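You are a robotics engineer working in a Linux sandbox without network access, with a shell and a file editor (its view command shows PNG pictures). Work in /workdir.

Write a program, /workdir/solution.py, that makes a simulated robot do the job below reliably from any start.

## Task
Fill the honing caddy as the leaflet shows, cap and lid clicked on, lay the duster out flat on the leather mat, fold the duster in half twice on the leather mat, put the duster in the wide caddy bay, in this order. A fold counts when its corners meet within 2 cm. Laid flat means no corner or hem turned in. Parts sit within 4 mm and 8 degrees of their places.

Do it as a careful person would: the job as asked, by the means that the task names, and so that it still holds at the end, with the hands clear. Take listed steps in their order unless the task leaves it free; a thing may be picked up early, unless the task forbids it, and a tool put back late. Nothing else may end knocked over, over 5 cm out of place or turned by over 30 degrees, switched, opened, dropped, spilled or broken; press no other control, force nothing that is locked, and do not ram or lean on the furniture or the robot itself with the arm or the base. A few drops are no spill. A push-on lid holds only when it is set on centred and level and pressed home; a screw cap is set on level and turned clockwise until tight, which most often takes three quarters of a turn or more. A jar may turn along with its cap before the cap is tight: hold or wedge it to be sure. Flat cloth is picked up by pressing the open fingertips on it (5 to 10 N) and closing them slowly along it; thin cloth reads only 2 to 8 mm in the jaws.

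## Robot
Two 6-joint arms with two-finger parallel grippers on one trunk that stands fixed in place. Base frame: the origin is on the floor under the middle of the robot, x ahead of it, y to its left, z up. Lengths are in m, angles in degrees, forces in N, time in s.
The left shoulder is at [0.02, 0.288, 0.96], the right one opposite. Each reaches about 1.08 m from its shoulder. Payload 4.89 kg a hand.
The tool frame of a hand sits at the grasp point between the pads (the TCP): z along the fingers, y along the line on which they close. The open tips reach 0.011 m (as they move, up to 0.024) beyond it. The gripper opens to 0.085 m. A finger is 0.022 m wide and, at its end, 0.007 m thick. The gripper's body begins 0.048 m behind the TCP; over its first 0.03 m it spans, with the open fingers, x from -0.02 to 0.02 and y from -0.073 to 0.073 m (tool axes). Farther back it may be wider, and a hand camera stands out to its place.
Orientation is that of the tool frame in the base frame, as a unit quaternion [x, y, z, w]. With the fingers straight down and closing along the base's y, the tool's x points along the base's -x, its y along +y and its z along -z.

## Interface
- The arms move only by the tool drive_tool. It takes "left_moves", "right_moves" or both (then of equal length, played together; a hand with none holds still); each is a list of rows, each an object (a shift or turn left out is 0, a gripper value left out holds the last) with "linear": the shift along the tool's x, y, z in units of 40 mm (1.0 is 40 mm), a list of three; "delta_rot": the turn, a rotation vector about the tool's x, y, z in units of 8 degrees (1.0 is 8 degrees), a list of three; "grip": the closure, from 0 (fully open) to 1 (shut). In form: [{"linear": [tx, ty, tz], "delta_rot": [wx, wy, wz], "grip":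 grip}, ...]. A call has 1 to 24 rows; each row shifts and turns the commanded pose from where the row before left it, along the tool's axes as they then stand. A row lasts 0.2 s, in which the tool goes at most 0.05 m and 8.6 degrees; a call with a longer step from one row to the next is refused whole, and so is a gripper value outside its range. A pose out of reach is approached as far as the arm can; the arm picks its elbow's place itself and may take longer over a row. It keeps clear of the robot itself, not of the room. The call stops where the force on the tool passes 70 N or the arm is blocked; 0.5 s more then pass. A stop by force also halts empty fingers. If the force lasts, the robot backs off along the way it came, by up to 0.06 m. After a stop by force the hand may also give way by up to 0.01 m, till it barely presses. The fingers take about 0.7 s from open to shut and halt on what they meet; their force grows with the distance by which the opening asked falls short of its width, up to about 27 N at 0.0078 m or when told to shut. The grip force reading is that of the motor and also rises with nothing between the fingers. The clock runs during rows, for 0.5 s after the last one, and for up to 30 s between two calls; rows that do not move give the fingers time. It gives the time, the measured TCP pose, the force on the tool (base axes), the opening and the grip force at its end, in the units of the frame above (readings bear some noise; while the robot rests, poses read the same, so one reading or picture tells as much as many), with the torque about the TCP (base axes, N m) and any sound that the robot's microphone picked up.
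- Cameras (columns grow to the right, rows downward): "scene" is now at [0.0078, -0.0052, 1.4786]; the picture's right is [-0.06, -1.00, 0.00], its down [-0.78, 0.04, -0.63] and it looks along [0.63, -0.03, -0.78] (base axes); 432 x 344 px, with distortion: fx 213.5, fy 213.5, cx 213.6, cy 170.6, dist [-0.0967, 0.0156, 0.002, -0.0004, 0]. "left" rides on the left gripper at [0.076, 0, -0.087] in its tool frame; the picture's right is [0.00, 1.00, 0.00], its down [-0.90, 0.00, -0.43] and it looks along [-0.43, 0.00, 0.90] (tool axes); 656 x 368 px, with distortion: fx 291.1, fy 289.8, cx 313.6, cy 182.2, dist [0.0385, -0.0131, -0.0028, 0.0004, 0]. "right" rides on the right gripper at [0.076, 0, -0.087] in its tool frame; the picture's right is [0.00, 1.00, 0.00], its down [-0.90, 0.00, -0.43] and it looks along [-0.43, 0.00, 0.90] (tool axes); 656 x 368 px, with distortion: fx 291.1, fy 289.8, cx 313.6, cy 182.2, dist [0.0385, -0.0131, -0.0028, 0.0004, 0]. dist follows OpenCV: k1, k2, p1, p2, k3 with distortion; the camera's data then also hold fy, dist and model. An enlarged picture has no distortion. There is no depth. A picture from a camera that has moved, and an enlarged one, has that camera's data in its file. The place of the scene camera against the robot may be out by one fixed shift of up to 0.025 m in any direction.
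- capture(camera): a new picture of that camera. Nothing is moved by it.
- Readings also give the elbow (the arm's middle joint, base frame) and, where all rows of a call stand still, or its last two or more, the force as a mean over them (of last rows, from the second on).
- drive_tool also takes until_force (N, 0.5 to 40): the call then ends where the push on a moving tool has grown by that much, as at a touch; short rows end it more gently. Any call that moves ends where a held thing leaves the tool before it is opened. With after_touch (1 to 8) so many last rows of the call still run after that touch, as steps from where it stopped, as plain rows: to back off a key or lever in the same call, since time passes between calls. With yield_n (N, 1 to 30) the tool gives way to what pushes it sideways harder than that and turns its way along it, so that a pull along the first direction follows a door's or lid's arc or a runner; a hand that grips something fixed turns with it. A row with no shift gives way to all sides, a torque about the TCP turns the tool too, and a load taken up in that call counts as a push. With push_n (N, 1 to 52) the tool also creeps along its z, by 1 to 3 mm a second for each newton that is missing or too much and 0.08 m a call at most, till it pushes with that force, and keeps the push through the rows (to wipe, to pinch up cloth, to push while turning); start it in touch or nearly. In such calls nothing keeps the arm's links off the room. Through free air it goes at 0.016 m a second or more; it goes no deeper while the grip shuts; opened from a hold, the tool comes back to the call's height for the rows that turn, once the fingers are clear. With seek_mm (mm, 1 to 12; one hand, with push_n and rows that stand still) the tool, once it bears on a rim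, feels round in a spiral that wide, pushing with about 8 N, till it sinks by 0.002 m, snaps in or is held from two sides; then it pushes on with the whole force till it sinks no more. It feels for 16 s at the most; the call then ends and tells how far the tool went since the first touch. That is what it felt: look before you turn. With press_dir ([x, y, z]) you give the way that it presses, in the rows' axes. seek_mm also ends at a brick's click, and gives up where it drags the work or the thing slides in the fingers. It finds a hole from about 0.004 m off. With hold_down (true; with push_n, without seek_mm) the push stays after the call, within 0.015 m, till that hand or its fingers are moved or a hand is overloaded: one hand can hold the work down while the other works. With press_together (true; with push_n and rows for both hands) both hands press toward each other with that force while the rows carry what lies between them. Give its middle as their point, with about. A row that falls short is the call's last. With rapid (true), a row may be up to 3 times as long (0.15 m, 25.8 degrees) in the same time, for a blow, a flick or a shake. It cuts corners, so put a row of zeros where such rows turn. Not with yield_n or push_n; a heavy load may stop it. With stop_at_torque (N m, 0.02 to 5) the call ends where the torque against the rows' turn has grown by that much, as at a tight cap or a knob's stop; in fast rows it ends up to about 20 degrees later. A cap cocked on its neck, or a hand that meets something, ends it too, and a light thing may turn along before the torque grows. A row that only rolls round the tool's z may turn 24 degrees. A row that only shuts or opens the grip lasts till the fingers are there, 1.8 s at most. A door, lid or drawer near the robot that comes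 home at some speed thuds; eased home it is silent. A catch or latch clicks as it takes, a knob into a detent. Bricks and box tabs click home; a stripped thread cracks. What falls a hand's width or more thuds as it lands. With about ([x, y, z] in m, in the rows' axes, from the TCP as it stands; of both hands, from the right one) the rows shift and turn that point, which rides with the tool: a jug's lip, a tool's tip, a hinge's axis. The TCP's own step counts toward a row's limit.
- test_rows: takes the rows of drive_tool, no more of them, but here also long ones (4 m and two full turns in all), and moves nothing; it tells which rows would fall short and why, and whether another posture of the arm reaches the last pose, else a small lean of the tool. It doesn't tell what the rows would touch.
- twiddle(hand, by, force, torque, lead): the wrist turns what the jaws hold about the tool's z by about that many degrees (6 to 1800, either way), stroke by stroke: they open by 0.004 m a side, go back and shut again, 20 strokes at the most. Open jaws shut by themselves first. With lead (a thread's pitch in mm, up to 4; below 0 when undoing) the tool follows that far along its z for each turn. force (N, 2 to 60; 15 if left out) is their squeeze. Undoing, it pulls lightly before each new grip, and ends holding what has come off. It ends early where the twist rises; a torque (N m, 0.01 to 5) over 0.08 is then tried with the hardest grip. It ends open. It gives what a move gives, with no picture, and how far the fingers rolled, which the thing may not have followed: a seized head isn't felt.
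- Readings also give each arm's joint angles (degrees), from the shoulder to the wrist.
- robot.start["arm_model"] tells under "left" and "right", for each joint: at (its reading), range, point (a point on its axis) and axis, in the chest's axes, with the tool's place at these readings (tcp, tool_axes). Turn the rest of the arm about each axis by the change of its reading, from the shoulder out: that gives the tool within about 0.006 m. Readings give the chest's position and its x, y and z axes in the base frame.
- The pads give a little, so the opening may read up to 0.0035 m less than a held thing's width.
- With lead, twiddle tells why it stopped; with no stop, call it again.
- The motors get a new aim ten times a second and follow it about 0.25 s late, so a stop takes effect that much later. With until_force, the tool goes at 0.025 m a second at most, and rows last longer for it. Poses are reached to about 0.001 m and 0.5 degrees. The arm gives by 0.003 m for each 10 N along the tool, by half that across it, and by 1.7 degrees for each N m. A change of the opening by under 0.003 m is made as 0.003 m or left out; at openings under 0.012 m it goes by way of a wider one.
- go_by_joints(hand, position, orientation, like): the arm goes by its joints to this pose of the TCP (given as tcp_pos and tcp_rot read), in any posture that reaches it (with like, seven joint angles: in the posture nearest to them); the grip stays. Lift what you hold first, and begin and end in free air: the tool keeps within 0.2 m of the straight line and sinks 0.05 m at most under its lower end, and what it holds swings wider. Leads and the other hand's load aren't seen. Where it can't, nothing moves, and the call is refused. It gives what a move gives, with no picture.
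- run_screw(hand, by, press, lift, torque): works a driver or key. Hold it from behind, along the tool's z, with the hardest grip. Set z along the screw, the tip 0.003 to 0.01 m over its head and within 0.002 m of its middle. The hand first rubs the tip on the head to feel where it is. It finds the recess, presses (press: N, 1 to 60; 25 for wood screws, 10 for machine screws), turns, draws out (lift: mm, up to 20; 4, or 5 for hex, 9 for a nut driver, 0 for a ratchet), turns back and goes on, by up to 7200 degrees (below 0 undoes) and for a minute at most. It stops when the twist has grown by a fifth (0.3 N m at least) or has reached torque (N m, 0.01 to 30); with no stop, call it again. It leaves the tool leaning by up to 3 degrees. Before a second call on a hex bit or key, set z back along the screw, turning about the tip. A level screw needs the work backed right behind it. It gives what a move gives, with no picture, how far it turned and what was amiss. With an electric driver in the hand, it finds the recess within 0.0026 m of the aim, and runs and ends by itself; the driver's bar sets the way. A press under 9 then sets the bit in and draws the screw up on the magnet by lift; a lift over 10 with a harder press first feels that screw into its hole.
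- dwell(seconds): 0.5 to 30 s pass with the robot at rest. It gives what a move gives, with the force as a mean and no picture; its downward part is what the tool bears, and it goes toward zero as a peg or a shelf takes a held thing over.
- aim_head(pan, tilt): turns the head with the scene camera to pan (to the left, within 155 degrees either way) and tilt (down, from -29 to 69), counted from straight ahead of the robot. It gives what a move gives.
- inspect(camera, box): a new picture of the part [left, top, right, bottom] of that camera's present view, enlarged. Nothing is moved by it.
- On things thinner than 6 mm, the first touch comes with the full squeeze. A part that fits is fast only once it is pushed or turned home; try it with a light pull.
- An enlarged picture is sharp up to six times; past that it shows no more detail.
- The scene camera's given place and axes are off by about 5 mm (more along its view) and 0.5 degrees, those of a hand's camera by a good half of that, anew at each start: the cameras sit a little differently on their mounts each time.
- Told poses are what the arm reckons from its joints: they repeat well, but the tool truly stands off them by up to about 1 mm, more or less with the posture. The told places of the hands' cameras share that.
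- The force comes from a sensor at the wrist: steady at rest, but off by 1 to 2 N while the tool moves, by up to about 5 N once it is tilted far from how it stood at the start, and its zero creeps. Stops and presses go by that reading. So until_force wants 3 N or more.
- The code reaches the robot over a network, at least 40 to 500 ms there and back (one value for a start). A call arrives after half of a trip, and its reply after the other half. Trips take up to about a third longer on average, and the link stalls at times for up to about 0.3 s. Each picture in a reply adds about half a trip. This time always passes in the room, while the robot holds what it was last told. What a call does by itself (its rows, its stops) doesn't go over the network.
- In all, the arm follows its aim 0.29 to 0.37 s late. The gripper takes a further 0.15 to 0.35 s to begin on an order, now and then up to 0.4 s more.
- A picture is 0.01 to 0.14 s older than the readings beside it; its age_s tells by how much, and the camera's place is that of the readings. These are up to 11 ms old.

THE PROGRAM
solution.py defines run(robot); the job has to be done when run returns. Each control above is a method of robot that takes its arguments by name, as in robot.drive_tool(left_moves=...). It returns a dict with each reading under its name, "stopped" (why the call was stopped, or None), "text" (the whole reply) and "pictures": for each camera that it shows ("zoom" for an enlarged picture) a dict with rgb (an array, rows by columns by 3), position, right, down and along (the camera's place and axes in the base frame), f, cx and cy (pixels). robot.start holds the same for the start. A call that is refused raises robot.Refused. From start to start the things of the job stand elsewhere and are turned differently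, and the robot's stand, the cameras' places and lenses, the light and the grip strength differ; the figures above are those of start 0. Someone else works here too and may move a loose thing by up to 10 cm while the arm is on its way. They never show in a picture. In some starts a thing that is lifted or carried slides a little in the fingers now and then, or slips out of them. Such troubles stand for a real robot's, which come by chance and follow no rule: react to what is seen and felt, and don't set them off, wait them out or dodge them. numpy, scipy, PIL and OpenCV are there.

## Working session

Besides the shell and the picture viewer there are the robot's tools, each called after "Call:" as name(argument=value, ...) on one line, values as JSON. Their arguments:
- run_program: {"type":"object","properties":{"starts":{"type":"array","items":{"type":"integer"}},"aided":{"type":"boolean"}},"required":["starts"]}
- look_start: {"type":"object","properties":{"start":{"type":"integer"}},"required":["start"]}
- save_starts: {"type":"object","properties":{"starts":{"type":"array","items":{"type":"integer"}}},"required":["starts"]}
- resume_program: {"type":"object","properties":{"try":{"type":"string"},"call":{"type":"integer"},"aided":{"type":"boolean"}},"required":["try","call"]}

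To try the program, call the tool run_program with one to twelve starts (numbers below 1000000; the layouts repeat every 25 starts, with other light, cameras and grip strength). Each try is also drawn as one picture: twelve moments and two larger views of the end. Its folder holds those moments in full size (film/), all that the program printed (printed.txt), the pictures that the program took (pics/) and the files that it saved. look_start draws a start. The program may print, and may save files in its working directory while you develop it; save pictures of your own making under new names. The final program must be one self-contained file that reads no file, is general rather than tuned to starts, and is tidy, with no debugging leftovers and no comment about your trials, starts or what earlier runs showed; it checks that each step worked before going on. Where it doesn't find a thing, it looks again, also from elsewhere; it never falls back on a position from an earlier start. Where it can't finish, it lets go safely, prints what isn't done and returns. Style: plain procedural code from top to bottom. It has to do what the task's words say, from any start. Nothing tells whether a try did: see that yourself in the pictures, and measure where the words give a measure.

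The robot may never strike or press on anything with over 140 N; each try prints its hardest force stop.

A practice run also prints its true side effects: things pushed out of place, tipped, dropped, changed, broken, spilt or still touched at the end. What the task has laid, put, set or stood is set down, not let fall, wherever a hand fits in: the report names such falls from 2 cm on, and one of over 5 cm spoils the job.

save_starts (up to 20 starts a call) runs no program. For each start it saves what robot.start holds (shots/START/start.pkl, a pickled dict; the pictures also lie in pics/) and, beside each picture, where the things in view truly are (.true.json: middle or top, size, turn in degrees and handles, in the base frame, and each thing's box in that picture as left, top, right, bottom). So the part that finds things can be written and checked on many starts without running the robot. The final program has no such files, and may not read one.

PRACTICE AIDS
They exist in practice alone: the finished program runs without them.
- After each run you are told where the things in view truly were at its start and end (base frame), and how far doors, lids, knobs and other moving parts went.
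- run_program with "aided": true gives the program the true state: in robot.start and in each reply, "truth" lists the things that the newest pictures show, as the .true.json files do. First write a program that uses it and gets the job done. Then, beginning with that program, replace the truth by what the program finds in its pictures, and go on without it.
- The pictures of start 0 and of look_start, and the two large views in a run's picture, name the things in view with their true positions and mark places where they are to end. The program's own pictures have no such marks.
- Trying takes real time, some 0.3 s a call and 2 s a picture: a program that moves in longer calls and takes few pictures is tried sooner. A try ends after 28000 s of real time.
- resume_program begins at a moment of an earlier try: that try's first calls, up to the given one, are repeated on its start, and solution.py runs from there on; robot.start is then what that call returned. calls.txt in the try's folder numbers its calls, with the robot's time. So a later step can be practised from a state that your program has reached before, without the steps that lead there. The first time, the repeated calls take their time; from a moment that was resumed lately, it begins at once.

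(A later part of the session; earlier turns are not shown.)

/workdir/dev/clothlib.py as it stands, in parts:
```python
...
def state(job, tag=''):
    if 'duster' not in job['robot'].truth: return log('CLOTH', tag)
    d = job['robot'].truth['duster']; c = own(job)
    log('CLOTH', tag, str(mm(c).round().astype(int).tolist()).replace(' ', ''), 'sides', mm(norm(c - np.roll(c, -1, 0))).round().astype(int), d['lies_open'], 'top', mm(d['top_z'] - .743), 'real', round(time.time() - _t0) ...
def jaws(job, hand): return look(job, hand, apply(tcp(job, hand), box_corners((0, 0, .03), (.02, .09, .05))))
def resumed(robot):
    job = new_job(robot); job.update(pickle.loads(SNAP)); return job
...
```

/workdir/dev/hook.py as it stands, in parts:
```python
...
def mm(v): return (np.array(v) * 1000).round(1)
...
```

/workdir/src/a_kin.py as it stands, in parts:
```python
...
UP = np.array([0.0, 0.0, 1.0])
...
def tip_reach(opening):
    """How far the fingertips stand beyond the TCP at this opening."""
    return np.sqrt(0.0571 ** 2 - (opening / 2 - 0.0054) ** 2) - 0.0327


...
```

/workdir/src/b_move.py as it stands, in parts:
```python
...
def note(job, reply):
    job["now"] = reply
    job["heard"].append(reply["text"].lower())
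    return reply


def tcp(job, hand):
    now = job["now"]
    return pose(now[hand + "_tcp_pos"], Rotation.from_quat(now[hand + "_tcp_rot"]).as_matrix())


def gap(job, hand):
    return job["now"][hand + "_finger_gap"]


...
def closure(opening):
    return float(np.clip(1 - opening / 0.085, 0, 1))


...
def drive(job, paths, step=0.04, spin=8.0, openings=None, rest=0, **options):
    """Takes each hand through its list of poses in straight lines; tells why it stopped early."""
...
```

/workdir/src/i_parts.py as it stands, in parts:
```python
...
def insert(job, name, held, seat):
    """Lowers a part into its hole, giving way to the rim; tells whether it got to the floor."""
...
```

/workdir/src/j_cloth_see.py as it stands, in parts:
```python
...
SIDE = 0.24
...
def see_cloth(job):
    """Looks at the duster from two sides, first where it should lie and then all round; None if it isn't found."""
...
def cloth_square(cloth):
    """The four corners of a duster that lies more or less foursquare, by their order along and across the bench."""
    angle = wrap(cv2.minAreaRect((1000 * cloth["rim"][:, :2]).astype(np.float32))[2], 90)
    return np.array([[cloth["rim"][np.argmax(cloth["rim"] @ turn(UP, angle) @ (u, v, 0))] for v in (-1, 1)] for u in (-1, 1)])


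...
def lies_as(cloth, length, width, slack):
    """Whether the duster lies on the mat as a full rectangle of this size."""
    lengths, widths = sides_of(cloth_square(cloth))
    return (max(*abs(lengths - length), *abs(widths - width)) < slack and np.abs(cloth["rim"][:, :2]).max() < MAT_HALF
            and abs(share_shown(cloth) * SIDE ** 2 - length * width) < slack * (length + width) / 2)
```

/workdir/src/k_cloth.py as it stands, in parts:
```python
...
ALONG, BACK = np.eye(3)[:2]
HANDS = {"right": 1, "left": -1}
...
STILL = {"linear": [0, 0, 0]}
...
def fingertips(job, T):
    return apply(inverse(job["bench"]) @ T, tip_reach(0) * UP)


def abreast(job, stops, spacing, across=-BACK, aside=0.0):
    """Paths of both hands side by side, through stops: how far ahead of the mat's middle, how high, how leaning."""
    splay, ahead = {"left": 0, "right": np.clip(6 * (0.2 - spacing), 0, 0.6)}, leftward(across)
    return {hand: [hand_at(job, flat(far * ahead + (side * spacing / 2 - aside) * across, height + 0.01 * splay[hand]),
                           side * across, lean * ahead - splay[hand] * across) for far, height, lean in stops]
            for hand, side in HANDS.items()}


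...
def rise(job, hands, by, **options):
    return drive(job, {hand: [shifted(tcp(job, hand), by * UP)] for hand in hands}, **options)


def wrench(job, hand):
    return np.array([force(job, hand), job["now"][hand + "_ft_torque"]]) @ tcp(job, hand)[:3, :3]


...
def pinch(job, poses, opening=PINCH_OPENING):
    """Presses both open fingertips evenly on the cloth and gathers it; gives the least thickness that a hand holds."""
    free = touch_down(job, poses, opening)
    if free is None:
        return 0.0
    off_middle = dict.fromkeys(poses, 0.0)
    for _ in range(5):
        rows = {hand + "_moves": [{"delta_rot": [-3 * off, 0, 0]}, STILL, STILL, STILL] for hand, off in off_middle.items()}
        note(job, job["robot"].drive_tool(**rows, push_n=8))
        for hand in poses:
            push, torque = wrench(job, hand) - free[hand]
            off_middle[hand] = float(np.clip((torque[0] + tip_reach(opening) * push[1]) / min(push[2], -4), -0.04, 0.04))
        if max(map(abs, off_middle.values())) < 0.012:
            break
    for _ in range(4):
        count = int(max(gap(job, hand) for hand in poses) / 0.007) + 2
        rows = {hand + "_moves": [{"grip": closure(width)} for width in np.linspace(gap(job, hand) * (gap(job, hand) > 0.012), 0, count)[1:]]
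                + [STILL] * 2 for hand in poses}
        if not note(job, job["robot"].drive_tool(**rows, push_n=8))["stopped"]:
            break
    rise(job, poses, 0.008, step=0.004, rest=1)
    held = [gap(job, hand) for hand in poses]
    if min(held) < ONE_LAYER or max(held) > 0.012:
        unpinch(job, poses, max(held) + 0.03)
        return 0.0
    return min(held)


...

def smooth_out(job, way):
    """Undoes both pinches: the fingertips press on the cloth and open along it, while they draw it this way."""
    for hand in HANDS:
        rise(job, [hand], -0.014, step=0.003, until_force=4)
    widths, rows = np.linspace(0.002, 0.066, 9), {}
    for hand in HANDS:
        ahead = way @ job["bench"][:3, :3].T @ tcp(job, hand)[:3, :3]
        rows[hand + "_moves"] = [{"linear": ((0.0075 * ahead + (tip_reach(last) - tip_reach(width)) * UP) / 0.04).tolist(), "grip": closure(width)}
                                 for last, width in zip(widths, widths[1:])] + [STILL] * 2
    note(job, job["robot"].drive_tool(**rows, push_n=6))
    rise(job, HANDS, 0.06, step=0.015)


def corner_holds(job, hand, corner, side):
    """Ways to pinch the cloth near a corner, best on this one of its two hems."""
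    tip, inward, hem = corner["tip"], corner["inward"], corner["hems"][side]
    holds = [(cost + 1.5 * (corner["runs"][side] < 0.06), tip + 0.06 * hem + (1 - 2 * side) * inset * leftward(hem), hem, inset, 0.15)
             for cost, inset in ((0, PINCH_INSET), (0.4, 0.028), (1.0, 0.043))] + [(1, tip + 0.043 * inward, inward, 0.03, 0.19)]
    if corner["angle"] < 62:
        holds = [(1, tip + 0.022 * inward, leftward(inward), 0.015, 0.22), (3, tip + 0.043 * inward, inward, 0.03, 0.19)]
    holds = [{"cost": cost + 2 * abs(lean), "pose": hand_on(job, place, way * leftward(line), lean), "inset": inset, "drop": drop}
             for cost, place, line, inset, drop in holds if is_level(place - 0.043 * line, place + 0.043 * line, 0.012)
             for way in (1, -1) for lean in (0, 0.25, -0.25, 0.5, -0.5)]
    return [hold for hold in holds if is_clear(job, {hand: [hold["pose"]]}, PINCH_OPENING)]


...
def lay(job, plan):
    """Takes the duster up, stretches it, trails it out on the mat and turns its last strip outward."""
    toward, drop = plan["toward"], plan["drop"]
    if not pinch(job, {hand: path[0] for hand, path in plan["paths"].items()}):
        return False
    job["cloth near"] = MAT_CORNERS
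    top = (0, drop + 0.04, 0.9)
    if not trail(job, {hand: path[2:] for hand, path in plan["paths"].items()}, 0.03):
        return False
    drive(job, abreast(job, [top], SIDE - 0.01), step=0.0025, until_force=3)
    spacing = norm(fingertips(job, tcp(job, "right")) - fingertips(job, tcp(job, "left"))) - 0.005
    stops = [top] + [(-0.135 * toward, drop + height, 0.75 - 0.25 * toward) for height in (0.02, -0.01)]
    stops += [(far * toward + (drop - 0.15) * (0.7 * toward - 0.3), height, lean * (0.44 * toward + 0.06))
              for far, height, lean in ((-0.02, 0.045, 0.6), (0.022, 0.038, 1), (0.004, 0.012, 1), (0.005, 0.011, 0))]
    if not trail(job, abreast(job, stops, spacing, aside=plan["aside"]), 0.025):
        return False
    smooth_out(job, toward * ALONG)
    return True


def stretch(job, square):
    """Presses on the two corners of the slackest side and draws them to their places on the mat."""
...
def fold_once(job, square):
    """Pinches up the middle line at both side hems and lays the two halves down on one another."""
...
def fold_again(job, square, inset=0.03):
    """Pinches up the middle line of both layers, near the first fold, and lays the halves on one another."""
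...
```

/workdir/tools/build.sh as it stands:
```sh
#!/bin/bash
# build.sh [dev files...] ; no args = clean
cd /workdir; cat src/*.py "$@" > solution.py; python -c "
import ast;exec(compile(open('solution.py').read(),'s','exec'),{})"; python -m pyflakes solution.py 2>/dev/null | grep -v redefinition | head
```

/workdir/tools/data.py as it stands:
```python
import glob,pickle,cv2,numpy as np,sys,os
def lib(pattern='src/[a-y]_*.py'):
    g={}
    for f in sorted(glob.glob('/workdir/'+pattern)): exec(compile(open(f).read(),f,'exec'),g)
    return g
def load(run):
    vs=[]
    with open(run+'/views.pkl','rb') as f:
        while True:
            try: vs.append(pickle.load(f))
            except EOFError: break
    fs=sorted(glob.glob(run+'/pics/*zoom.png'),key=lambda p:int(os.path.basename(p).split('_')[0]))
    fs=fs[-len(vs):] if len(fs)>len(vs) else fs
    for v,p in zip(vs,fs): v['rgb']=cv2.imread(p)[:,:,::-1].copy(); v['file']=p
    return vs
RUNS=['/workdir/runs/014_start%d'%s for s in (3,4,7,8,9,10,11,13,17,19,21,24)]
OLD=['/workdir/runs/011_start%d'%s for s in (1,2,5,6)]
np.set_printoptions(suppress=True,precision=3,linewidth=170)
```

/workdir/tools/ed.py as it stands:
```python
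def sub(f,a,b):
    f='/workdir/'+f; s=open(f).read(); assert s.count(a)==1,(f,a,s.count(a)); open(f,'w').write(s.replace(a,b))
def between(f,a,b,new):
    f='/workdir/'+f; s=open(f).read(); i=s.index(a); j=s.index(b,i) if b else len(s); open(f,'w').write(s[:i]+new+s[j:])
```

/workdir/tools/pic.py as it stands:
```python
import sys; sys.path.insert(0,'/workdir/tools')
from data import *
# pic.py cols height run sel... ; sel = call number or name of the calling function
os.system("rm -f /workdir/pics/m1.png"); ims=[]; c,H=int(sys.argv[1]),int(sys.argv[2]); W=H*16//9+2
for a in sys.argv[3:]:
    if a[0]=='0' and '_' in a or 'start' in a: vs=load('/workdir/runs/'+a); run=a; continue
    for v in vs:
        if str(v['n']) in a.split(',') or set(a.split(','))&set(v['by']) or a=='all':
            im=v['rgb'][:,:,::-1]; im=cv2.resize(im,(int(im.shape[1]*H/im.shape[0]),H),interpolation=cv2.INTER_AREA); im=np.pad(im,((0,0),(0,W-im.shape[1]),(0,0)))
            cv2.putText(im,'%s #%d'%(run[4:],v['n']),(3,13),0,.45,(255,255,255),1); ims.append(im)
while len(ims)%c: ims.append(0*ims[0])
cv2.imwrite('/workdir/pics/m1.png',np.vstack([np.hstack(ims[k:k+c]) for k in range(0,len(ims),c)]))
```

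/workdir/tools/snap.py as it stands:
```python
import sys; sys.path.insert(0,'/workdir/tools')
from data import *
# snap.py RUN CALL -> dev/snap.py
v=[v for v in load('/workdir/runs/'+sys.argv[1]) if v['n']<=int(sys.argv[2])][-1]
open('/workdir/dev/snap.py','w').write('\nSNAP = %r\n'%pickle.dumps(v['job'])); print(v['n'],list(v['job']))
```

```bash
cd /workdir; cut -c1-260 runs/026_start0/log.txt; python tools/pic.py 4 190 026_start0 all
```

```text
#1 . 294.8 {} l5 [732.7 166.2 784.7] F[ 0.7 -0.5  0.3] g2.1 r5 [575.    7.3 783.6] F[-0.1  0.  -0.1] g2.1 
#2 . 296.4 {} l4 [734.  165.9 779.2] F[ 1.9 -0.2  8.3] g2.1 r4 [575.1   7.4 774.4] F[-0.3  0.2  0.2] g2.1 
#3 . 297.9 {'until_force': 4} r5 [574.9   7.4 769.2] F[0.1 0.2 1.7] g2.1 !! stopped in row 5 (right hand): touch
#4 . 299.1 {'until_force': 4} l5 [734.3 165.8 780. ] F[ 1.3 -0.9  2.5] g2.1 !! stopped in row 3 (left hand): touch
#5 . 300.7 {'push_n': 8} l4 [735.2 166.  778.8] F[ 2.1 -1.   7.7] g2.1 r4 [575.    7.5 768.8] F[-1.2 -0.6  6.9] g2.1 
#7 CLOTH press r off -5 push [ 1.2  0.3 -7. ] tip [   5.5 -111.     5. ] l off -4 push [ 0.7  1.4 -7.4] tip [  7.  114.5  15. ] [[35,-124,4],[-107,-119,22],[-121,116,6],[34,121,5]] sides [143 236 155 245] 0.64 top 39.0 real 1033
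#8 . 303.0 {'push_n': 8} l3 [734.1 166.1 768.7] F[-0.3  0.1  6.7] g14.1 r3 [575.2   8.1 768.2] F[-1.8 -0.8  8.9] g14.5 
#10 CLOTH w14 r off -8 push [ 1.7  0.6 -9. ] tip [   5.3 -110.4    4.4] l off -16 push [-0.2 -1.1 -6.4] tip [  6.2 113.7   4.9] [[39,-122,4],[-107,-119,22],[-121,116,6],[33,119,5]] sides [147 236 154 241] 0.65 top 34.0 real 1041
#11 . 305.2 {'push_n': 8} l4 [734.7 165.7 768.1] F[-0.4 -1.6  7.9] g25.2 r4 [575.6   7.7 767.8] F[-1.2 -1.5  7.6] g25.2 
#13 CLOTH w25 r off 8 push [ 1.8 -0.3 -7.7] tip [   5.8 -110.4    4. ] l off 14 push [-1.5  0.1 -7.6] tip [  6.9 113.8   4.3] [[41,-123,4],[-108,-120,22],[-121,116,6],[38,118,3]] sides [150 237 159 241] 0.66 top 33.0 real 1049
#14 . 307.7 {'push_n': 8} l4 [734.7 165.6 766.5] F[ 0.7 -0.1  7.6] g40.3 r4 [575.2   7.6 765.8] F[-2.  -1.3  8.8] g40.7 
#16 CLOTH w40 r off 5 push [ 2.2  0.4 -8.9] tip [   5.6 -110.8    2. ] l off -13 push [ 0.4 -0.2 -7.3] tip [  7.  113.9   2.7] [[45,-121,4],[-108,-120,22],[-121,116,6],[43,119,3]] sides [154 237 164 240] 0.67 top 30.0 real 1058
#17 . 310.6 {'push_n': 8} l4 [734.8 165.3 763.9] F[ 0.3 -1.7  7.7] g56.1 r4 [575.5   7.6 763.4] F[-1.8 -1.   7.4] g55.6 
#19 CLOTH w55 r off -3 push [ 1.9  0.4 -7.5] tip [   5.8 -110.5   -0.4] l off -13 push [-1.1  0.6 -7.4] tip [  7.1 113.7   0.1] [[53,-119,4],[-105,-118,24],[-121,116,5],[51,119,3]] sides [160 235 172 238] 0.7 top 28.0 real 1068
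#20 . 312.9 {'push_n': 8} l4 [735.  165.6 760.9] F[-1.7 -0.3  8. ] g68.9 r4 [574.8   7.7 760.1] F[-1.  -0.9  7.7] g69.3 
#22 CLOTH w68 r off 8 push [ 1.2 -0.  -7.8] tip [   5.2 -111.    -3.7] l off -13 push [-1.5 -1.8 -7.7] tip [  7.  114.   -2.9] [[59,-120,4],[-105,-117,24],[-127,114,5],[58,118,3]] sides [165 232 185 238] 0.72 top 30.0 real 1076
#23 . 315.0 {} l5 [734.4 165.5 817.6] F[ 0.9 -0.6 -0.6] g68.0 r5 [574.1   7.4 817. ] F[-0.5  0.3 -0.5] g68.5 
#25 CLOTH up r off -58 push [0.1 0.5 0.4] tip [   4.9 -111.7   53.2] l off -67 push [0.1 0.2 0.9] tip [  6.7 113.5  53.8] [[59,-117,4],[-105,-117,24],[-127,114,5],[57,116,11]] sides [165 232 184 234] 0.71 top 30.0 real 1082
```

View /workdir/pics/m1.png

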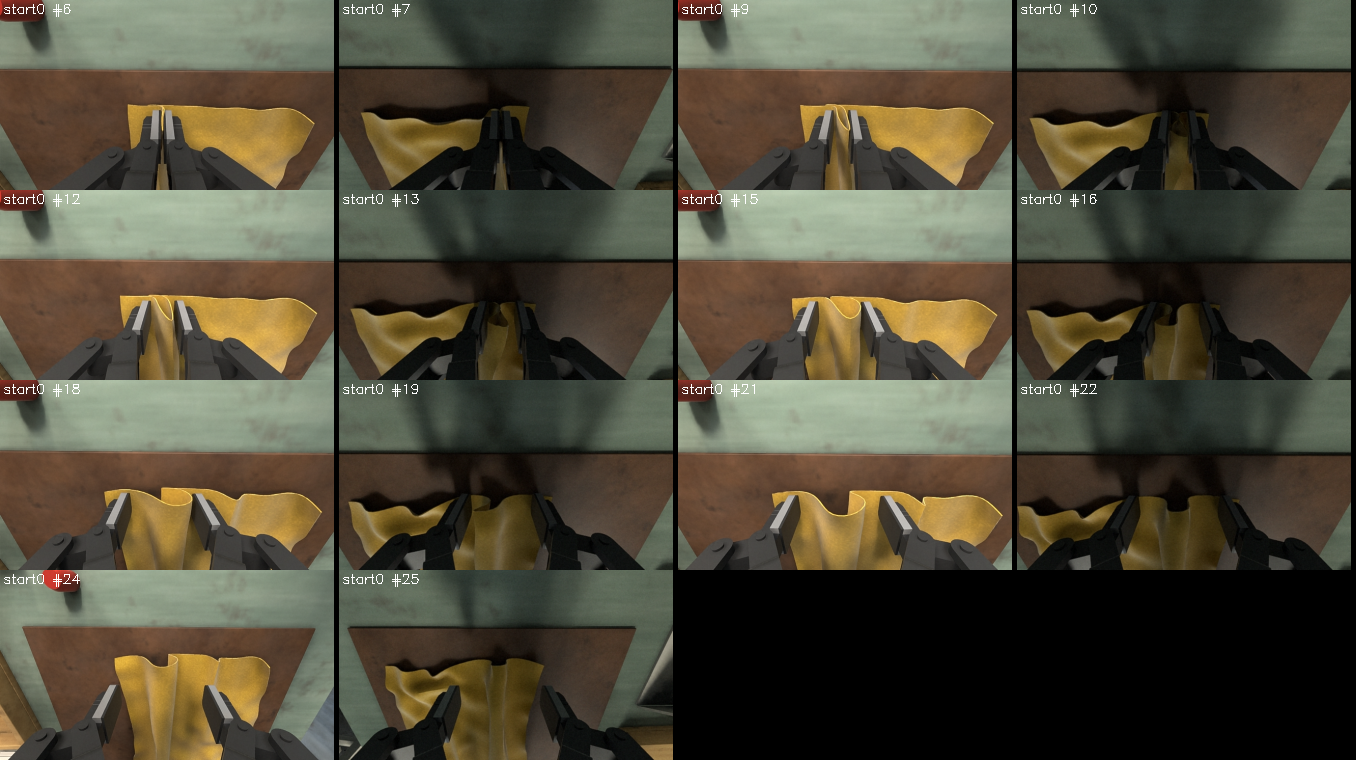

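```bash
cd /workdir; cat > dev/x1.py <<'EOF'
def experiment(robot):
    job = resumed(robot)
    rise(job, HANDS, 0.01, step=0.005, rest=2)
    free = {hand: wrench(job, hand) for hand in HANDS}
    def tell(tag):
        out = []
        for hand in HANDS:
            push, torque = wrench(job, hand) - free[hand]
            out.append('%s off %.0f push %s tip %s' % (hand[0], 1000 * (torque[0] + tip_reach(gap(job, hand)) * push[1]) / min(push[2], -1), push, mm(fingertips(job, tcp(job, hand)))))
            jaws(job, hand)
        state(job, tag + ' ' + ' '.join(out))
    rise(job, HANDS, -0.01, step=0.005, rest=1)
    for hand in HANDS:
        rise(job, [hand], -0.014, step=0.003, until_force=4)
    rows = [{'grip': closure(.014)}] + [STILL] * 3
    note(job, robot.drive_tool(left_moves=rows, right_moves=rows, push_n=7)); tell('press')
    for w0, w1 in ((.014, .04), (.04, .064), (.064, .084)):
        rows = {}; ws = np.linspace(w0, w1, 7)
        for hand in HANDS:
            ahead = ALONG @ job["bench"][:3, :3].T @ tcp(job, hand)[:3, :3]
            rows[hand + '_moves'] = [{"linear": (((b - a) / 2 * ahead + (tip_reach(a) - tip_reach(b)) * UP) / 0.04).tolist(), "grip": closure(b)} for a, b in zip(ws, ws[1:])] + [STILL] * 2
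        note(job, robot.drive_tool(**rows, push_n=7)); tell('w%d' % (1000 * w1))
    rise(job, HANDS, 0.06, step=0.015); tell('up')
EOF
tools/build.sh dev/hook.py dev/clothlib.py dev/snap.py dev/x1.py
```

```text
(no output)
```

Call:
resume_program(try="025_start0", call=141, aided=true)

```text
start 0: the program ran to its end; ended at 311 s after 23 calls; force stops 0; side effects: none; picture: runs/027_start0/film.png
truly, at the start (base frame, m): honing caddy middle [0.845, -0.231, 0.755], turned -42.0 degrees; coarse bench stone middle [0.736, -0.326, 0.761], turned -47.0 degrees; coarse slip stone middle [0.796, -0.433, 0.746], turned 0.0 degrees; medium bench stone middle [0.613, -0.2, 0.761], turned -38.0 degrees; medium slip stone middle [0.698, -0.377, 0.746], turned -135.0 degrees; fine bench stone middle [0.939, -0.603, 0.761], turned -161.0 degrees; fine slip stone middle [0.623, -0.312, 0.746], turned -135.0 degrees; brass wire brush middle [0.87, -0.542, 0.746], turned -129.0 degrees; honing oil bottle middle [1.028, -0.412, 0.79], turned 98.0 degrees; polishing paste pot middle [1.102, -0.459, 0.764], turned 71.0 degrees; nozzle cap middle [0.577, -0.114, 0.754], turned -62.0 degrees; paste pot lid middle [0.487, -0.163, 0.746], turned 53.0 degrees; duster middle [0.421, -0.048, 0.754], its own corners [[0.529, -0.089, 0.749], [0.482, -0.117, 0.744], [0.306, -0.001, 0.741], [0.477, 0.046, 0.741]], 41% lying open; leather mat top [0.651, 0.092, 0.743], turned -45.0 degrees; wide caddy bay top [0.79, -0.182, 0.748], turned -42.0 degrees
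truly, at the end (base frame, m): honing caddy middle [0.845, -0.231, 0.755], turned -42.0 degrees; coarse bench stone middle [0.736, -0.326, 0.761], turned -47.0 degrees; medium bench stone middle [0.613, -0.2, 0.761], turned -38.0 degrees; fine slip stone middle [0.623, -0.312, 0.746], turned -135.0 degrees; polishing paste pot middle [1.102, -0.459, 0.764], turned 71.0 degrees; nozzle cap middle [0.577, -0.114, 0.754], turned -62.0 degrees; paste pot lid middle [0.487, -0.163, 0.746], turned 53.0 degrees; duster middle [0.637, 0.099, 0.748], its own corners [[0.638, -0.06, 0.744], [0.489, 0.079, 0.761], [0.646, 0.258, 0.746], [0.767, 0.137, 0.747]], 78% lying open; leather mat top [0.651, 0.092, 0.743], turned -45.0 degrees; honing caddy leaflet middle [1.039, -0.093, 0.873], turned -45.0 degrees
calls 19 real 69 cpu 1
```

```bash
cd /workdir; grep CLOTH runs/027_start0/log.txt | cut -c1-260; python tools/pic.py 4 190 027_start0 all
```

```text
#7 CLOTH press r off -8 push [ 2.3  0.3 -9.2] tip [   5.5 -110.8    4.6] l off 70 push [-0.3 -0.6  0.1] tip [  6.8 113.7   7.2] [[40,-122,4],[-108,-120,22],[-121,116,6],[31,120,4]] sides [149 237 152 242] 0.64 top 42.0 real 36
#10 CLOTH w40 r off -3 push [ 0.3  4.7 -6.5] tip [  16.9 -110.5    2.3] l off -13 push [-0.9 -4.5 -6.8] tip [ 18.2 114.1   2.9] [[57,-119,4],[-105,-120,22],[-121,116,6],[42,120,3]] sides [164 238 163 240] 0.68 top 34.0 real 45
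#13 CLOTH w64 r off -5 push [-0.5  4.5 -5.6] tip [  29.  -110.4   -2.6] l off -32 push [ 0.1 -4.4 -6.5] tip [ 29.7 114.1  -2.4] [[79,-116,3],[-105,-120,22],[-121,116,6],[52,118,7]] sides [186 238 173 236] 0.74 top 29.0 real 55
#16 CLOTH w84 r off 5 push [ 1.3  3.3 -7.2] tip [  39.5 -110.4   -9.2] l off -24 push [ 0.3 -4.8 -6.5] tip [ 40.7 114.2  -8.9] [[97,-115,3],[-106,-121,21],[-121,116,6],[50,117,8]] sides [204 239 172 237] 0.78 top 25.0 real 64
#19 CLOTH up r off 6 push [0.1 0.1 0.1] tip [  40.5 -110.8   48.2] l off 115 push [ 0.4 -0.8  0.2] tip [ 41.8 114.1  49. ] [[98,-114,4],[-106,-121,21],[-121,116,6],[50,116,7]] sides [204 239 171 236] 0.78 top 27.0 real 69
```

View /workdir/pics/m1.png

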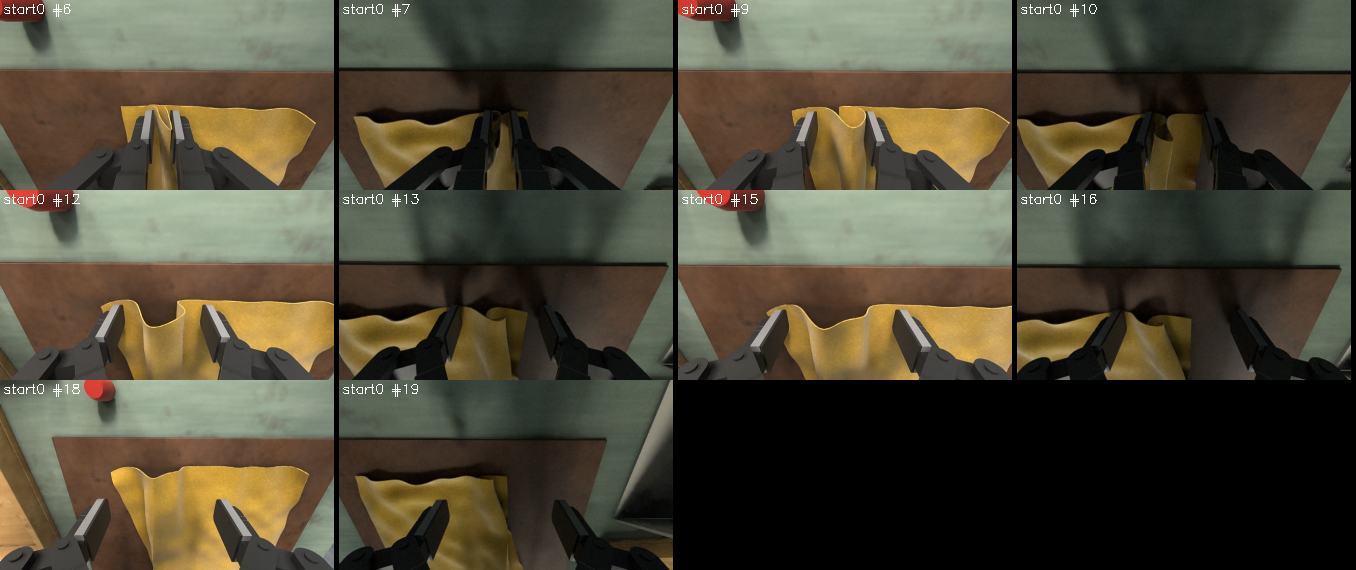

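```bash
cd /workdir; cat > /tmp/e1.py <<'EOF'
import sys; sys.path.insert(0,'/workdir/tools')
from ed import *
F='src/k_cloth.py'
between(F,'def smooth_out(','def corner_holds(','''def smooth_out(job, way):
    """Undoes both pinches: the rear fingertips hold the cloth down, and the front ones draw its last strip this way."""
    widths, rows = np.linspace(0.014, 0.084, 19), {}
    for first in (STILL, {"grip": closure(widths[0])}):
        note(job, job["robot"].drive_tool(left_moves=[first, STILL], right_moves=[first, STILL]))
        for hand in HANDS:
            rise(job, [hand], -0.014, step=0.003, until_force=4)
    for hand in HANDS:
        ahead = way @ job["bench"][:3, :3].T @ tcp(job, hand)[:3, :3]
        shifts = np.diff(np.outer(widths / 2, ahead) - np.outer(tip_reach(widths), UP), axis=0)
        rows[hand + "_moves"] = [STILL] * 3 + [{"linear": (shift / 0.04).tolist(), "grip": closure(width)}
                                               for shift, width in zip(shifts, widths[1:])] + [STILL] * 2
    note(job, job["robot"].drive_tool(**rows, push_n=7))
    rise(job, HANDS, 0.06, step=0.015)


''')
sub(F,'''        count = int(max(gap(job, hand) for hand in poses) / 0.007) + 2
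        rows = {hand + "_moves": [{"grip": closure(width)} for width in np.linspace(gap(job, hand) * (gap(job, hand) > 0.012), 0, count)[1:]]
                + [STILL] * 2 for hand in poses}
''','''        count = int(max(gap(job, hand) for hand in poses) / 0.008) + 2
        rows = {hand + "_moves": [{"grip": closure(width * (width > 0.013))} for width in np.linspace(gap(job, hand), 0, count)[1:]]
                + [STILL] * 2 for hand in poses}
''')
EOF
python /tmp/e1.py; cat > dev/x1.py <<'EOF'
def experiment(robot):
    job = resumed(robot)
    smooth_out(job, ALONG)
    for _ in range(4):
        cloth = see_cloth(job)
        if lies_as(cloth, SIDE, SIDE, 0.012): break
        stretch(job, cloth_square(cloth))
    else: return
    fold_once(job, cloth_square(cloth))
    cloth = see_cloth(job)
    fold_again(job, cloth_square(cloth), .03); see_cloth(job)
EOF
tools/build.sh dev/hook.py dev/clothlib.py dev/snap.py dev/x1.py
```

```text
(no output)
```

Call:
resume_program(try="025_start0", call=141, aided=true)

```text
start 0: the program ran to its end; ended at 390 s after 62 calls; force stops 0; side effects: none; picture: runs/028_start0/film.png
truly, at the start (base frame, m): honing caddy middle [0.845, -0.231, 0.755], turned -42.0 degrees; coarse bench stone middle [0.736, -0.326, 0.761], turned -47.0 degrees; coarse slip stone middle [0.796, -0.433, 0.746], turned 0.0 degrees; medium bench stone middle [0.613, -0.2, 0.761], turned -38.0 degrees; medium slip stone middle [0.698, -0.377, 0.746], turned -135.0 degrees; fine bench stone middle [0.939, -0.603, 0.761], turned -161.0 degrees; fine slip stone middle [0.623, -0.312, 0.746], turned -135.0 degrees; brass wire brush middle [0.87, -0.542, 0.746], turned -129.0 degrees; honing oil bottle middle [1.028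, -0.412, 0.79], turned 98.0 degrees; polishing paste pot middle [1.102, -0.459, 0.764], turned 71.0 degrees; nozzle cap middle [0.577, -0.114, 0.754], turned -62.0 degrees; paste pot lid middle [0.487, -0.163, 0.746], turned 53.0 degrees; duster middle [0.421, -0.048, 0.754], its own corners [[0.529, -0.089, 0.749], [0.482, -0.117, 0.744], [0.306, -0.001, 0.741], [0.477, 0.046, 0.741]], 41% lying open; leather mat top [0.651, 0.092, 0.743], turned -45.0 degrees; wide caddy bay top [0.79, -0.182, 0.748], turned -42.0 degrees
truly, at the end (base frame, m): honing caddy middle [0.845, -0.231, 0.755], turned -42.0 degrees; coarse bench stone middle [0.736, -0.326, 0.761], turned -47.0 degrees; coarse slip stone middle [0.796, -0.433, 0.746], turned 0.0 degrees; medium bench stone middle [0.613, -0.2, 0.761], turned -38.0 degrees; medium slip stone middle [0.698, -0.377, 0.746], turned -135.0 degrees; fine slip stone middle [0.623, -0.312, 0.746], turned -135.0 degrees; honing oil bottle middle [1.028, -0.412, 0.79], turned 98.0 degrees; polishing paste pot middle [1.102, -0.459, 0.764], turned 71.0 degrees; nozzle cap middle [0.577, -0.114, 0.754], turned -62.0 degrees; paste pot lid middle [0.487, -0.163, 0.746], turned 53.0 degrees; duster middle [0.676, 0.082, 0.748], its own corners [[0.644, -0.065, 0.744], [0.529, 0.111, 0.757], [0.741, 0.224, 0.747], [0.777, 0.12, 0.744]], 71% lying open; leather mat top [0.651, 0.092, 0.743], turned -45.0 degrees; wide caddy bay top [0.79, -0.182, 0.748], turned -42.0 degrees; honing caddy leaflet middle [1.039, -0.093, 0.873], turned -45.0 degrees
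calls 58 real 212 cpu 2
```

```bash
cd /workdir; grep -E 'CLOTH|PINCH' runs/028_start0/log.txt | cut -c1-260; N=0,9 python tools/seq.py .8 028_start0
```

```text
#2 CLOTH down [[33,-124,4],[-109,-120,21],[-122,117,6],[34,122,5]] sides [143 238 156 245] 0.65 top 40.0 real 12
#15 CLOTH area 0.80 [203 154 238 251] [[99,-114,4],[-106,-121,21],[-121,116,6],[36,116,4]] sides [206 239 157 239] 0.76 top 26.0 real 74
#27 CLOTH area 0.74 [188 146 241 232] [[99,-114,4],[-92,-77,25],[-39,153,6],[65,115,4]] sides [196 237 111 232] 0.71 top 32.0 real 114
#39 CLOTH area 0.80 [239 151 231 232] [[105,-116,4],[-124,-88,13],[-78,140,6],[62,110,4]] sides [230 232 144 230] 0.76 top 29.0 real 150
#51 CLOTH area 0.75 [209 137 228 239] [[104,-115,4],[-93,-65,13],[-30,159,7],[69,111,4]] sides [204 233 110 229] 0.71 top 27.0 real 188
```

View /workdir/pics/m1.png

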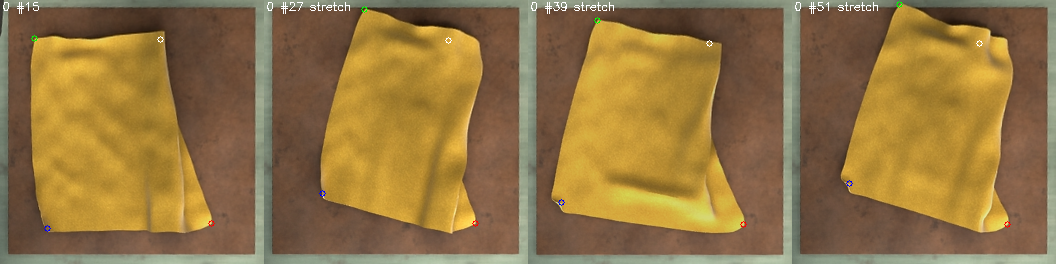

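```bash
cd /workdir; sed -n '1,45p' runs/028_start0/log.txt | cut -c1-200
```

```text
#2 CLOTH down [[33,-124,4],[-109,-120,21],[-122,117,6],[34,122,5]] sides [143 238 156 245] 0.65 top 40.0 real 12
#3 . 294.6 {} l2 [733.3 166.9 779.3] F[ 0.6  0.5 10. ] g2.1 r2 [575.2   7.3 774.4] F[-0.1  0.7  0.2] g2.1 
#4 . 296.1 {'until_force': 4} r5 [575.    7.7 769.1] F[-0.3  0.8  1.8] g2.1 !! stopped in row 4 (right hand): touch
#5 . 297.3 {'until_force': 4} l5 [734.  167.1 780. ] F[ 0.2 -0.5  2.2] g2.1 !! stopped in row 3 (left hand): touch
#6 . 299.1 {} l2 [733.7 166.3 779.3] F[ 1.2 -0.5 -0.5] g14.1 r2 [575.1   7.8 769.4] F[-0.3  0.1  0. ] g14.1 
#7 . 300.2 {'until_force': 4} r5 [575.1   7.9 768.9] F[-0.3  0.3  1.9] g14.1 !! stopped in row 3 (right hand): touch
#8 . 302.0 {'until_force': 4} l5 [733.3 166.3 769.2] F[ 0.4 -0.7  1.7] g14.5 !! stopped in row 5 (left hand): touch
#9 . 308.0 {'push_n': 7} l23 [757.7 142.6 754.8] F[-3.5  2.   7.6] g85.7 r23 [599.3 -15.8 755.1] F[-1.7  1.   6.3] g84.4 
#10 . 309.6 {} l4 [757.3 142.4 812.5] F[ 1.1 -0.5 -0.6] g84.0 r4 [599.1 -16.3 812.5] F[ 0.  -0.3 -0.3] g83.2 
#11 . 313.4 {'rapid': True} l14 [ 329.7  360.2 1028.9] F[ 1.3 -0.4  0.4] g30.0 
#12 . 315.4 {'rapid': True} r6 [ 662.7   14.  1076.6] F[-0.3  0.3 -0.3] g83.2 
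#14 . 317.1 {'rapid': True} r4 [ 598.8  131.8 1079.1] F[ 0.2 -1.1  0.6] g83.2 
#15 CLOTH area 0.80 [203 154 238 251] [[99,-114,4],[-106,-121,21],[-121,116,6],[36,116,4]] sides [206 239 157 239] 0.76 top 26.0 real 74
#15 > stretch
#16  . 319.3 {'rapid': True} r5 [734.8 141.  834.8] F[-0.1  0.3 -0.2] g0.0 
#17  . 321.4 {'rapid': True} l6 [631.7 246.  833.5] F[ 0.  -0.5 -1. ] g0.0 
#18  . 323.1 {} l5 [631.6 245.  780.4] F[ 1.1 -0.6 -0.1] g0.0 r5 [734.5 141.7 779.4] F[-0.1  0.6 -0.2] g0.0 
#19  . 324.8 {'until_force': 5} r5 [735.  142.1 770. ] F[0.1 0.6 1.3] g0.0 !! stopped in row 5 (right hand): touch
#20  . 326.5 {'until_force': 5} l5 [631.6 244.9 769.4] F[ 0.2 -0.3  2.3] g0.0 !! stopped in row 5 (left hand): touch
#21  . 329.5 {'push_n': 6} l11 [615.  242.7 768.4] F[8.1 0.7 8. ] g0.0 r11 [788.2  91.2 769. ] F[-3.5  4.   7. ] g0.0 
#22  . 331.0 {} l4 [613.  241.5 824. ] F[ 1.2  0.1 -1.1] g0.0 r4 [789.4  90.1 825.2] F[ 0.4  0.2 -0.7] g0.0 
#22 < stretch True 
#23 . 333.0 {'rapid': True} l6 [ 330.5  360.4 1030. ] F[ 1.  -0.9 -0.5] g30.0 
#24 . 335.2 {'rapid': True} r6 [ 684.    52.5 1065.3] F[ 0.5 -0.1  0.5] g84.8 
#26 . 336.9 {'rapid': True} r4 [ 595.5  142.8 1065.8] F[ 0.  -0.8  0.7] g84.8 
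#27 CLOTH area 0.74 [188 146 241 232] [[99,-114,4],[-92,-77,25],[-39,153,6],[65,115,4]] sides [196 237 111 232] 0.71 top 32.0 real 114
#27 > stretch
#28  . 339.1 {'rapid': True} r5 [628.4 -49.7 835.1] F[ 0.2  0.3 -0.4] g0.0 
#29  . 341.1 {'rapid': True} l6 [534.4 103.2 835. ] F[ 0.8 -1.   0.1] g0.0 
#30  . 342.8 {} l5 [535.4 103.3 779.9] F[0.8 0.  0.2] g0.0 r5 [628.2 -50.2 779.7] F[-0.1  0.5  0.2] g0.0 
#31  . 344.5 {'until_force': 5} r5 [628.2 -48.6 769. ] F[-0.6  0.2  1.6] g0.0 !! stopped in row 5 (right hand): touch
#32  . 346.1 {'until_force': 5} l5 [534.8 103.3 769.6] F[-0.2 -0.5  2.8] g0.0 !! stopped in row 5 (left hand): touch
#33  . 348.5 {'push_n': 6} l7 [498.6 121.  769.4] F[ 8.  -4.  10.1] g0.0 r7 [633.3 -59.7 768.8] F[-2.8  4.8  7.7] g0.0 
#34  . 349.8 {} l3 [496.4 122.1 824. ] F[ 0.7 -0.7  0. ] g0.0 r3 [633.4 -61.5 825.5] F[ 0.   0.4 -0.7] g0.0 
#34 < stretch True 
#35 . 351.8 {'rapid': True} l6 [ 332.   360.1 1031.2] F[ 1.5 -0.3  0.2] g30.0 
#36 . 353.8 {'rapid': True} r6 [ 675.2   21.2 1075.6] F[ 0.4  0.4 -0.2] g85.3 
#38 . 355.5 {'rapid': True} r4 [ 583.8  113.3 1073.6] F[ 0.  -0.9  0.7] g85.3 
#39 CLOTH area 0.80 [239 151 231 232] [[105,-116,4],[-124,-88,13],[-78,140,6],[62,110,4]] sides [230 232 144 230] 0.76 top 29.0 real 150
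#39 > stretch
#40  . 357.7 {'rapid': True} r5 [747.6 107.6 834.9] F[-0.4  0.5  0.2] g0.0 
#41  . 360.7 {'rapid': True} l7 [675.1 233.4 835.3] F[-0.1 -0.2 -0.6] g0.0 
#42  . 362.5 {} l5 [674.4 231.8 780.1] F[ 1.  -0.7 -0.1] g0.0 r5 [748.5 108.7 780.1] F[0.1 0.4 0.1] g0.0 
#43  . 364.2 {'until_force': 5} r5 [749.  108.7 769.7] F[ 0.1 -0.3  1.8] g0.0 !! stopped in row 5 (right hand): touch
#44  . 365.9 {'until_force': 5} l5 [674.4 231.9 769.5] F[ 0.5 -0.8  2. ] g0.0 !! stopped in row 5 (left hand): touch
```

```bash
cd /workdir; cat > dev/x1.py <<'EOF'
def experiment(robot):
    job = resumed(robot)
    def tell(tag):
        for hand in HANDS: jaws(job, hand)
        state(job, tag)
    drive(job, abreast(job, [(0.008, 0.013, -0.07)], 0.225), rest=1)
    rise(job, ['right'], -0.014, step=0.003, until_force=4)
    note(job, robot.drive_tool(left_moves=[{'grip': closure(.014)}, STILL], right_moves=[{'grip': closure(.014)}, STILL]))
    for hand in HANDS:
        rise(job, [hand], -0.014, step=0.003, until_force=4)
    tell('press')
    for w0, w1 in ((.014, .04), (.04, .064), (.064, .084)):
        rows = {}; ws = np.linspace(w0, w1, 7)
        for hand in HANDS:
            R = job["bench"][:3, :3].T @ tcp(job, hand)[:3, :3]
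            rows[hand + '_moves'] = [STILL] * 2 + [{"linear": (((b - a) * .6 * ALONG @ R + (tip_reach(a) - tip_reach(b) - .035 * (b - a)) * UP) / 0.04).tolist(), "grip": closure(b)} for a, b in zip(ws, ws[1:])] + [STILL] * 2
        note(job, robot.drive_tool(**rows, push_n=6)); tell('w%d' % (1000 * w1))
    rise(job, HANDS, 0.06, step=0.015); tell('up')
EOF
tools/build.sh dev/hook.py dev/clothlib.py dev/snap.py dev/x1.py
```

```text
(no output)
```

Call:
resume_program(try="025_start0", call=141, aided=true)

```text
start 0: the program ran to its end; ended at 313 s after 23 calls; force stops 0; side effects: none; picture: runs/029_start0/film.png
truly, at the start (base frame, m): honing caddy middle [0.845, -0.231, 0.755], turned -42.0 degrees; coarse bench stone middle [0.736, -0.326, 0.761], turned -47.0 degrees; coarse slip stone middle [0.796, -0.433, 0.746], turned 0.0 degrees; medium bench stone middle [0.613, -0.2, 0.761], turned -38.0 degrees; medium slip stone middle [0.698, -0.377, 0.746], turned -135.0 degrees; fine bench stone middle [0.939, -0.603, 0.761], turned -161.0 degrees; fine slip stone middle [0.623, -0.312, 0.746], turned -135.0 degrees; brass wire brush middle [0.87, -0.542, 0.746], turned -129.0 degrees; honing oil bottle middle [1.028, -0.412, 0.79], turned 98.0 degrees; polishing paste pot middle [1.102, -0.459, 0.764], turned 71.0 degrees; nozzle cap middle [0.577, -0.114, 0.754], turned -62.0 degrees; paste pot lid middle [0.487, -0.163, 0.746], turned 53.0 degrees; duster middle [0.421, -0.048, 0.754], its own corners [[0.529, -0.089, 0.749], [0.482, -0.117, 0.744], [0.306, -0.001, 0.741], [0.477, 0.046, 0.741]], 41% lying open; leather mat top [0.651, 0.092, 0.743], turned -45.0 degrees; wide caddy bay top [0.79, -0.182, 0.748],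 turned -42.0 degrees
truly, at the end (base frame, m): honing caddy middle [0.845, -0.231, 0.755], turned -42.0 degrees; coarse bench stone middle [0.736, -0.326, 0.761], turned -47.0 degrees; medium bench stone middle [0.613, -0.2, 0.761], turned -38.0 degrees; medium slip stone middle [0.698, -0.377, 0.746], turned -135.0 degrees; fine slip stone middle [0.623, -0.312, 0.746], turned -135.0 degrees; nozzle cap middle [0.577, -0.114, 0.754], turned -62.0 degrees; paste pot lid middle [0.487, -0.163, 0.746], turned 53.0 degrees; duster middle [0.642, 0.094, 0.748], its own corners [[0.65, -0.072, 0.745], [0.49, 0.078, 0.762], [0.645, 0.258, 0.746], [0.794, 0.109, 0.751]], 87% lying open; leather mat top [0.651, 0.092, 0.743], turned -45.0 degrees; honing caddy leaflet middle [1.039, -0.093, 0.873], turned -45.0 degrees
calls 19 real 94 cpu 1
```

```bash
cd /workdir; cat runs/029_start0/log.txt | cut -c1-200; python tools/pic.py 4 190 029_start0 all
```

```text
#1 . 294.2 {} l2 [736.4 161.2 778.1] F[ 2.1 -2.6 12.5] g2.1 r2 [577.    3.4 776.6] F[-0.1  0.5  0. ] g2.1 
#2 . 295.9 {'until_force': 4} r5 [576.9   3.6 769.5] F[-0.7  0.1  1.8] g2.1 !! stopped in row 5 (right hand): touch
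#3 . 297.4 {} l2 [737.5 160.6 777.8] F[ 0.2 -0.7  0.4] g14.1 r2 [576.8   3.9 769.5] F[-0.6  0.9  3.2] g14.1 
#4 . 298.6 {'until_force': 4} r5 [576.9   3.6 769.5] F[-0.6  0.9  1.5] g14.1 !! stopped in row 3 (right hand): touch
#5 . 300.2 {'until_force': 4} l5 [737.4 160.6 769.3] F[ 0.9 -0.2  1.3] g14.1 !! stopped in row 5 (left hand): touch
#7 CLOTH press [[41,-124,4],[-105,-120,22],[-121,116,6],[36,118,3]] sides [148 238 158 243] 0.65 top 38.0 real 37
#8 . 304.0 {'push_n': 6} l10 [748.2 150.3 765.2] F[-1.7  0.6  6.5] g42.4 r10 [586.7  -6.1 764.6] F[-3.5  2.7  7.6] g42.0 
#10 CLOTH w40 [[55,-121,4],[-105,-120,22],[-121,116,6],[45,118,3]] sides [162 238 166 240] 0.68 top 32.0 real 52
#11 . 307.7 {'push_n': 6} l10 [758.8 140.2 760.5] F[-0.9 -0.9  4.3] g65.5 r10 [596.9 -16.3 759.1] F[-3.7  2.1  5.7] g66.8 
#13 CLOTH w64 [[81,-121,4],[-105,-120,21],[-121,116,6],[70,119,3]] sides [187 238 191 241] 0.78 top 30.0 real 70
#14 . 310.8 {'push_n': 6} l10 [766.7 132.1 753.6] F[-1.   0.6  4.5] g85.3 r10 [605.6 -24.4 753.5] F[-3.6  2.7  5.4] g83.2 
#16 CLOTH w84 [[100,-121,4],[-105,-121,22],[-122,116,6],[90,118,3]] sides [205 238 212 239] 0.85 top 28.0 real 85
#17 . 312.9 {} l5 [766.5 131.6 811.7] F[ 1.1 -1.2  0.1] g84.0 r5 [605.4 -25.6 811.4] F[-0.4  0.  -0.3] g84.8 
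#19 CLOTH up [[115,-114,5],[-105,-121,22],[-122,116,6],[89,116,11]] sides [220 238 211 231] 0.87 top 27.0 real 94
```

View /workdir/pics/m1.png

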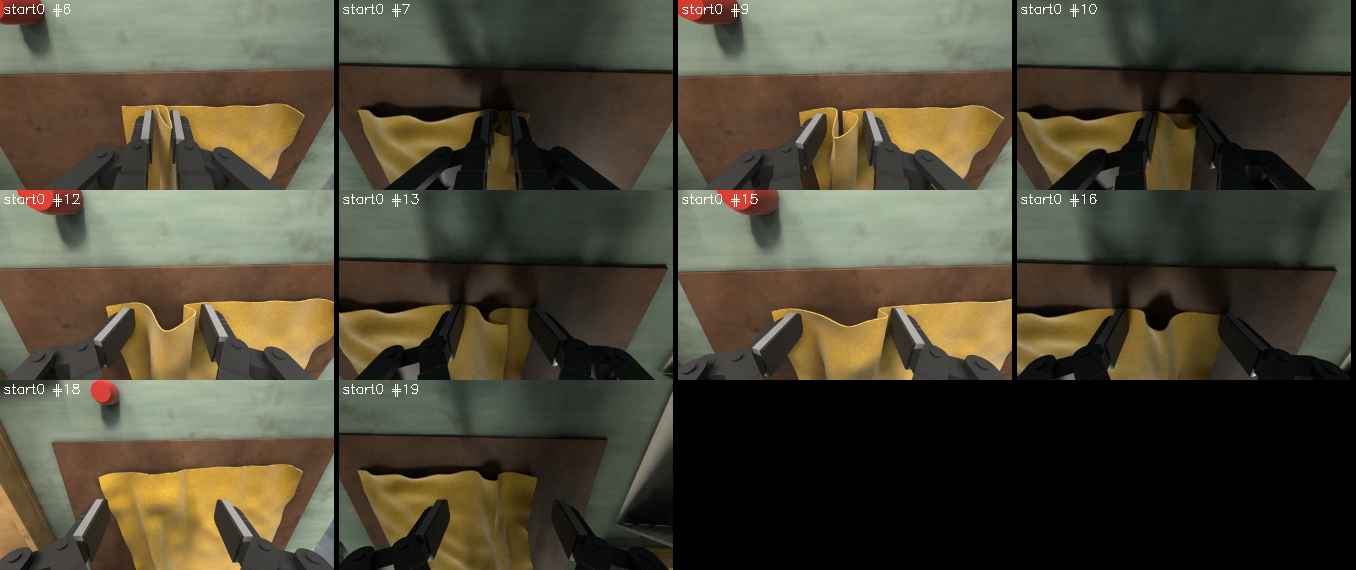

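```bash
cd /workdir; cat > /tmp/e1.py <<'EOF'
import sys; sys.path.insert(0,'/workdir/tools')
from ed import *
F='src/k_cloth.py'
between(F,'def smooth_out(','def corner_holds(','''def smooth_out(job, way):
    """Undoes both pinches: the front fingertips press on the cloth's last strip and draw it this way as they open."""
    widths, rows = np.minimum(np.arange(0.014, 0.122, 0.005), 0.084), {}
    for first in (STILL, {"grip": closure(widths[0])}):
        note(job, job["robot"].drive_tool(left_moves=[first], right_moves=[first]))
        for hand in HANDS:
            rise(job, [hand], -0.016, step=0.003, until_force=4)
    for hand in HANDS:
        axes = job["bench"][:3, :3].T @ tcp(job, hand)[:3, :3]
        front = np.column_stack([0 * widths, np.sign(way @ axes[:, 1]) * widths / 2, tip_reach(widths)])
        rows[hand + "_moves"] = [STILL] * 2 + [{"linear": ((0.005 * way @ axes - shift) / 0.04).tolist(), "grip": closure(width)}
                                               for shift, width in zip(np.diff(front, axis=0), widths[1:])] + [STILL]
    note(job, job["robot"].drive_tool(**rows, push_n=6))
    rise(job, HANDS, 0.06, step=0.015)


''')
sub(F,'''    stops += [(far * toward + (drop - 0.15) * (0.7 * toward - 0.3), height, lean * (0.44 * toward + 0.06))
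              for far, height, lean in ((-0.02, 0.045, 0.6), (0.022, 0.038, 1), (0.004, 0.012, 1), (0.005, 0.011, 0))]
''','''    stops += [(far * toward + (drop - 0.15) * (toward - 1) / 2, height, lean * (0.44 * toward + 0.06))
              for far, height, lean in ((-0.025, 0.045, 0.6), (0.016, 0.038, 1), (0, 0.013, 1), (0.003, 0.013, -0.24))]
''')
EOF
python /tmp/e1.py; cat > dev/x1.py <<'EOF'
def experiment(robot):
    job = resumed(robot)
    drive(job, abreast(job, [(0.006, 0.013, -0.12)], 0.225), rest=1)
    smooth_out(job, ALONG)
    for _ in range(4):
        cloth = see_cloth(job)
        if lies_as(cloth, SIDE, SIDE, 0.012): break
        stretch(job, cloth_square(cloth))
    else: return
    fold_once(job, cloth_square(cloth))
    cloth = see_cloth(job)
    fold_again(job, cloth_square(cloth), .03); see_cloth(job)
EOF
tools/build.sh dev/hook.py dev/clothlib.py dev/snap.py dev/x1.py
```

```text
(no output)
```

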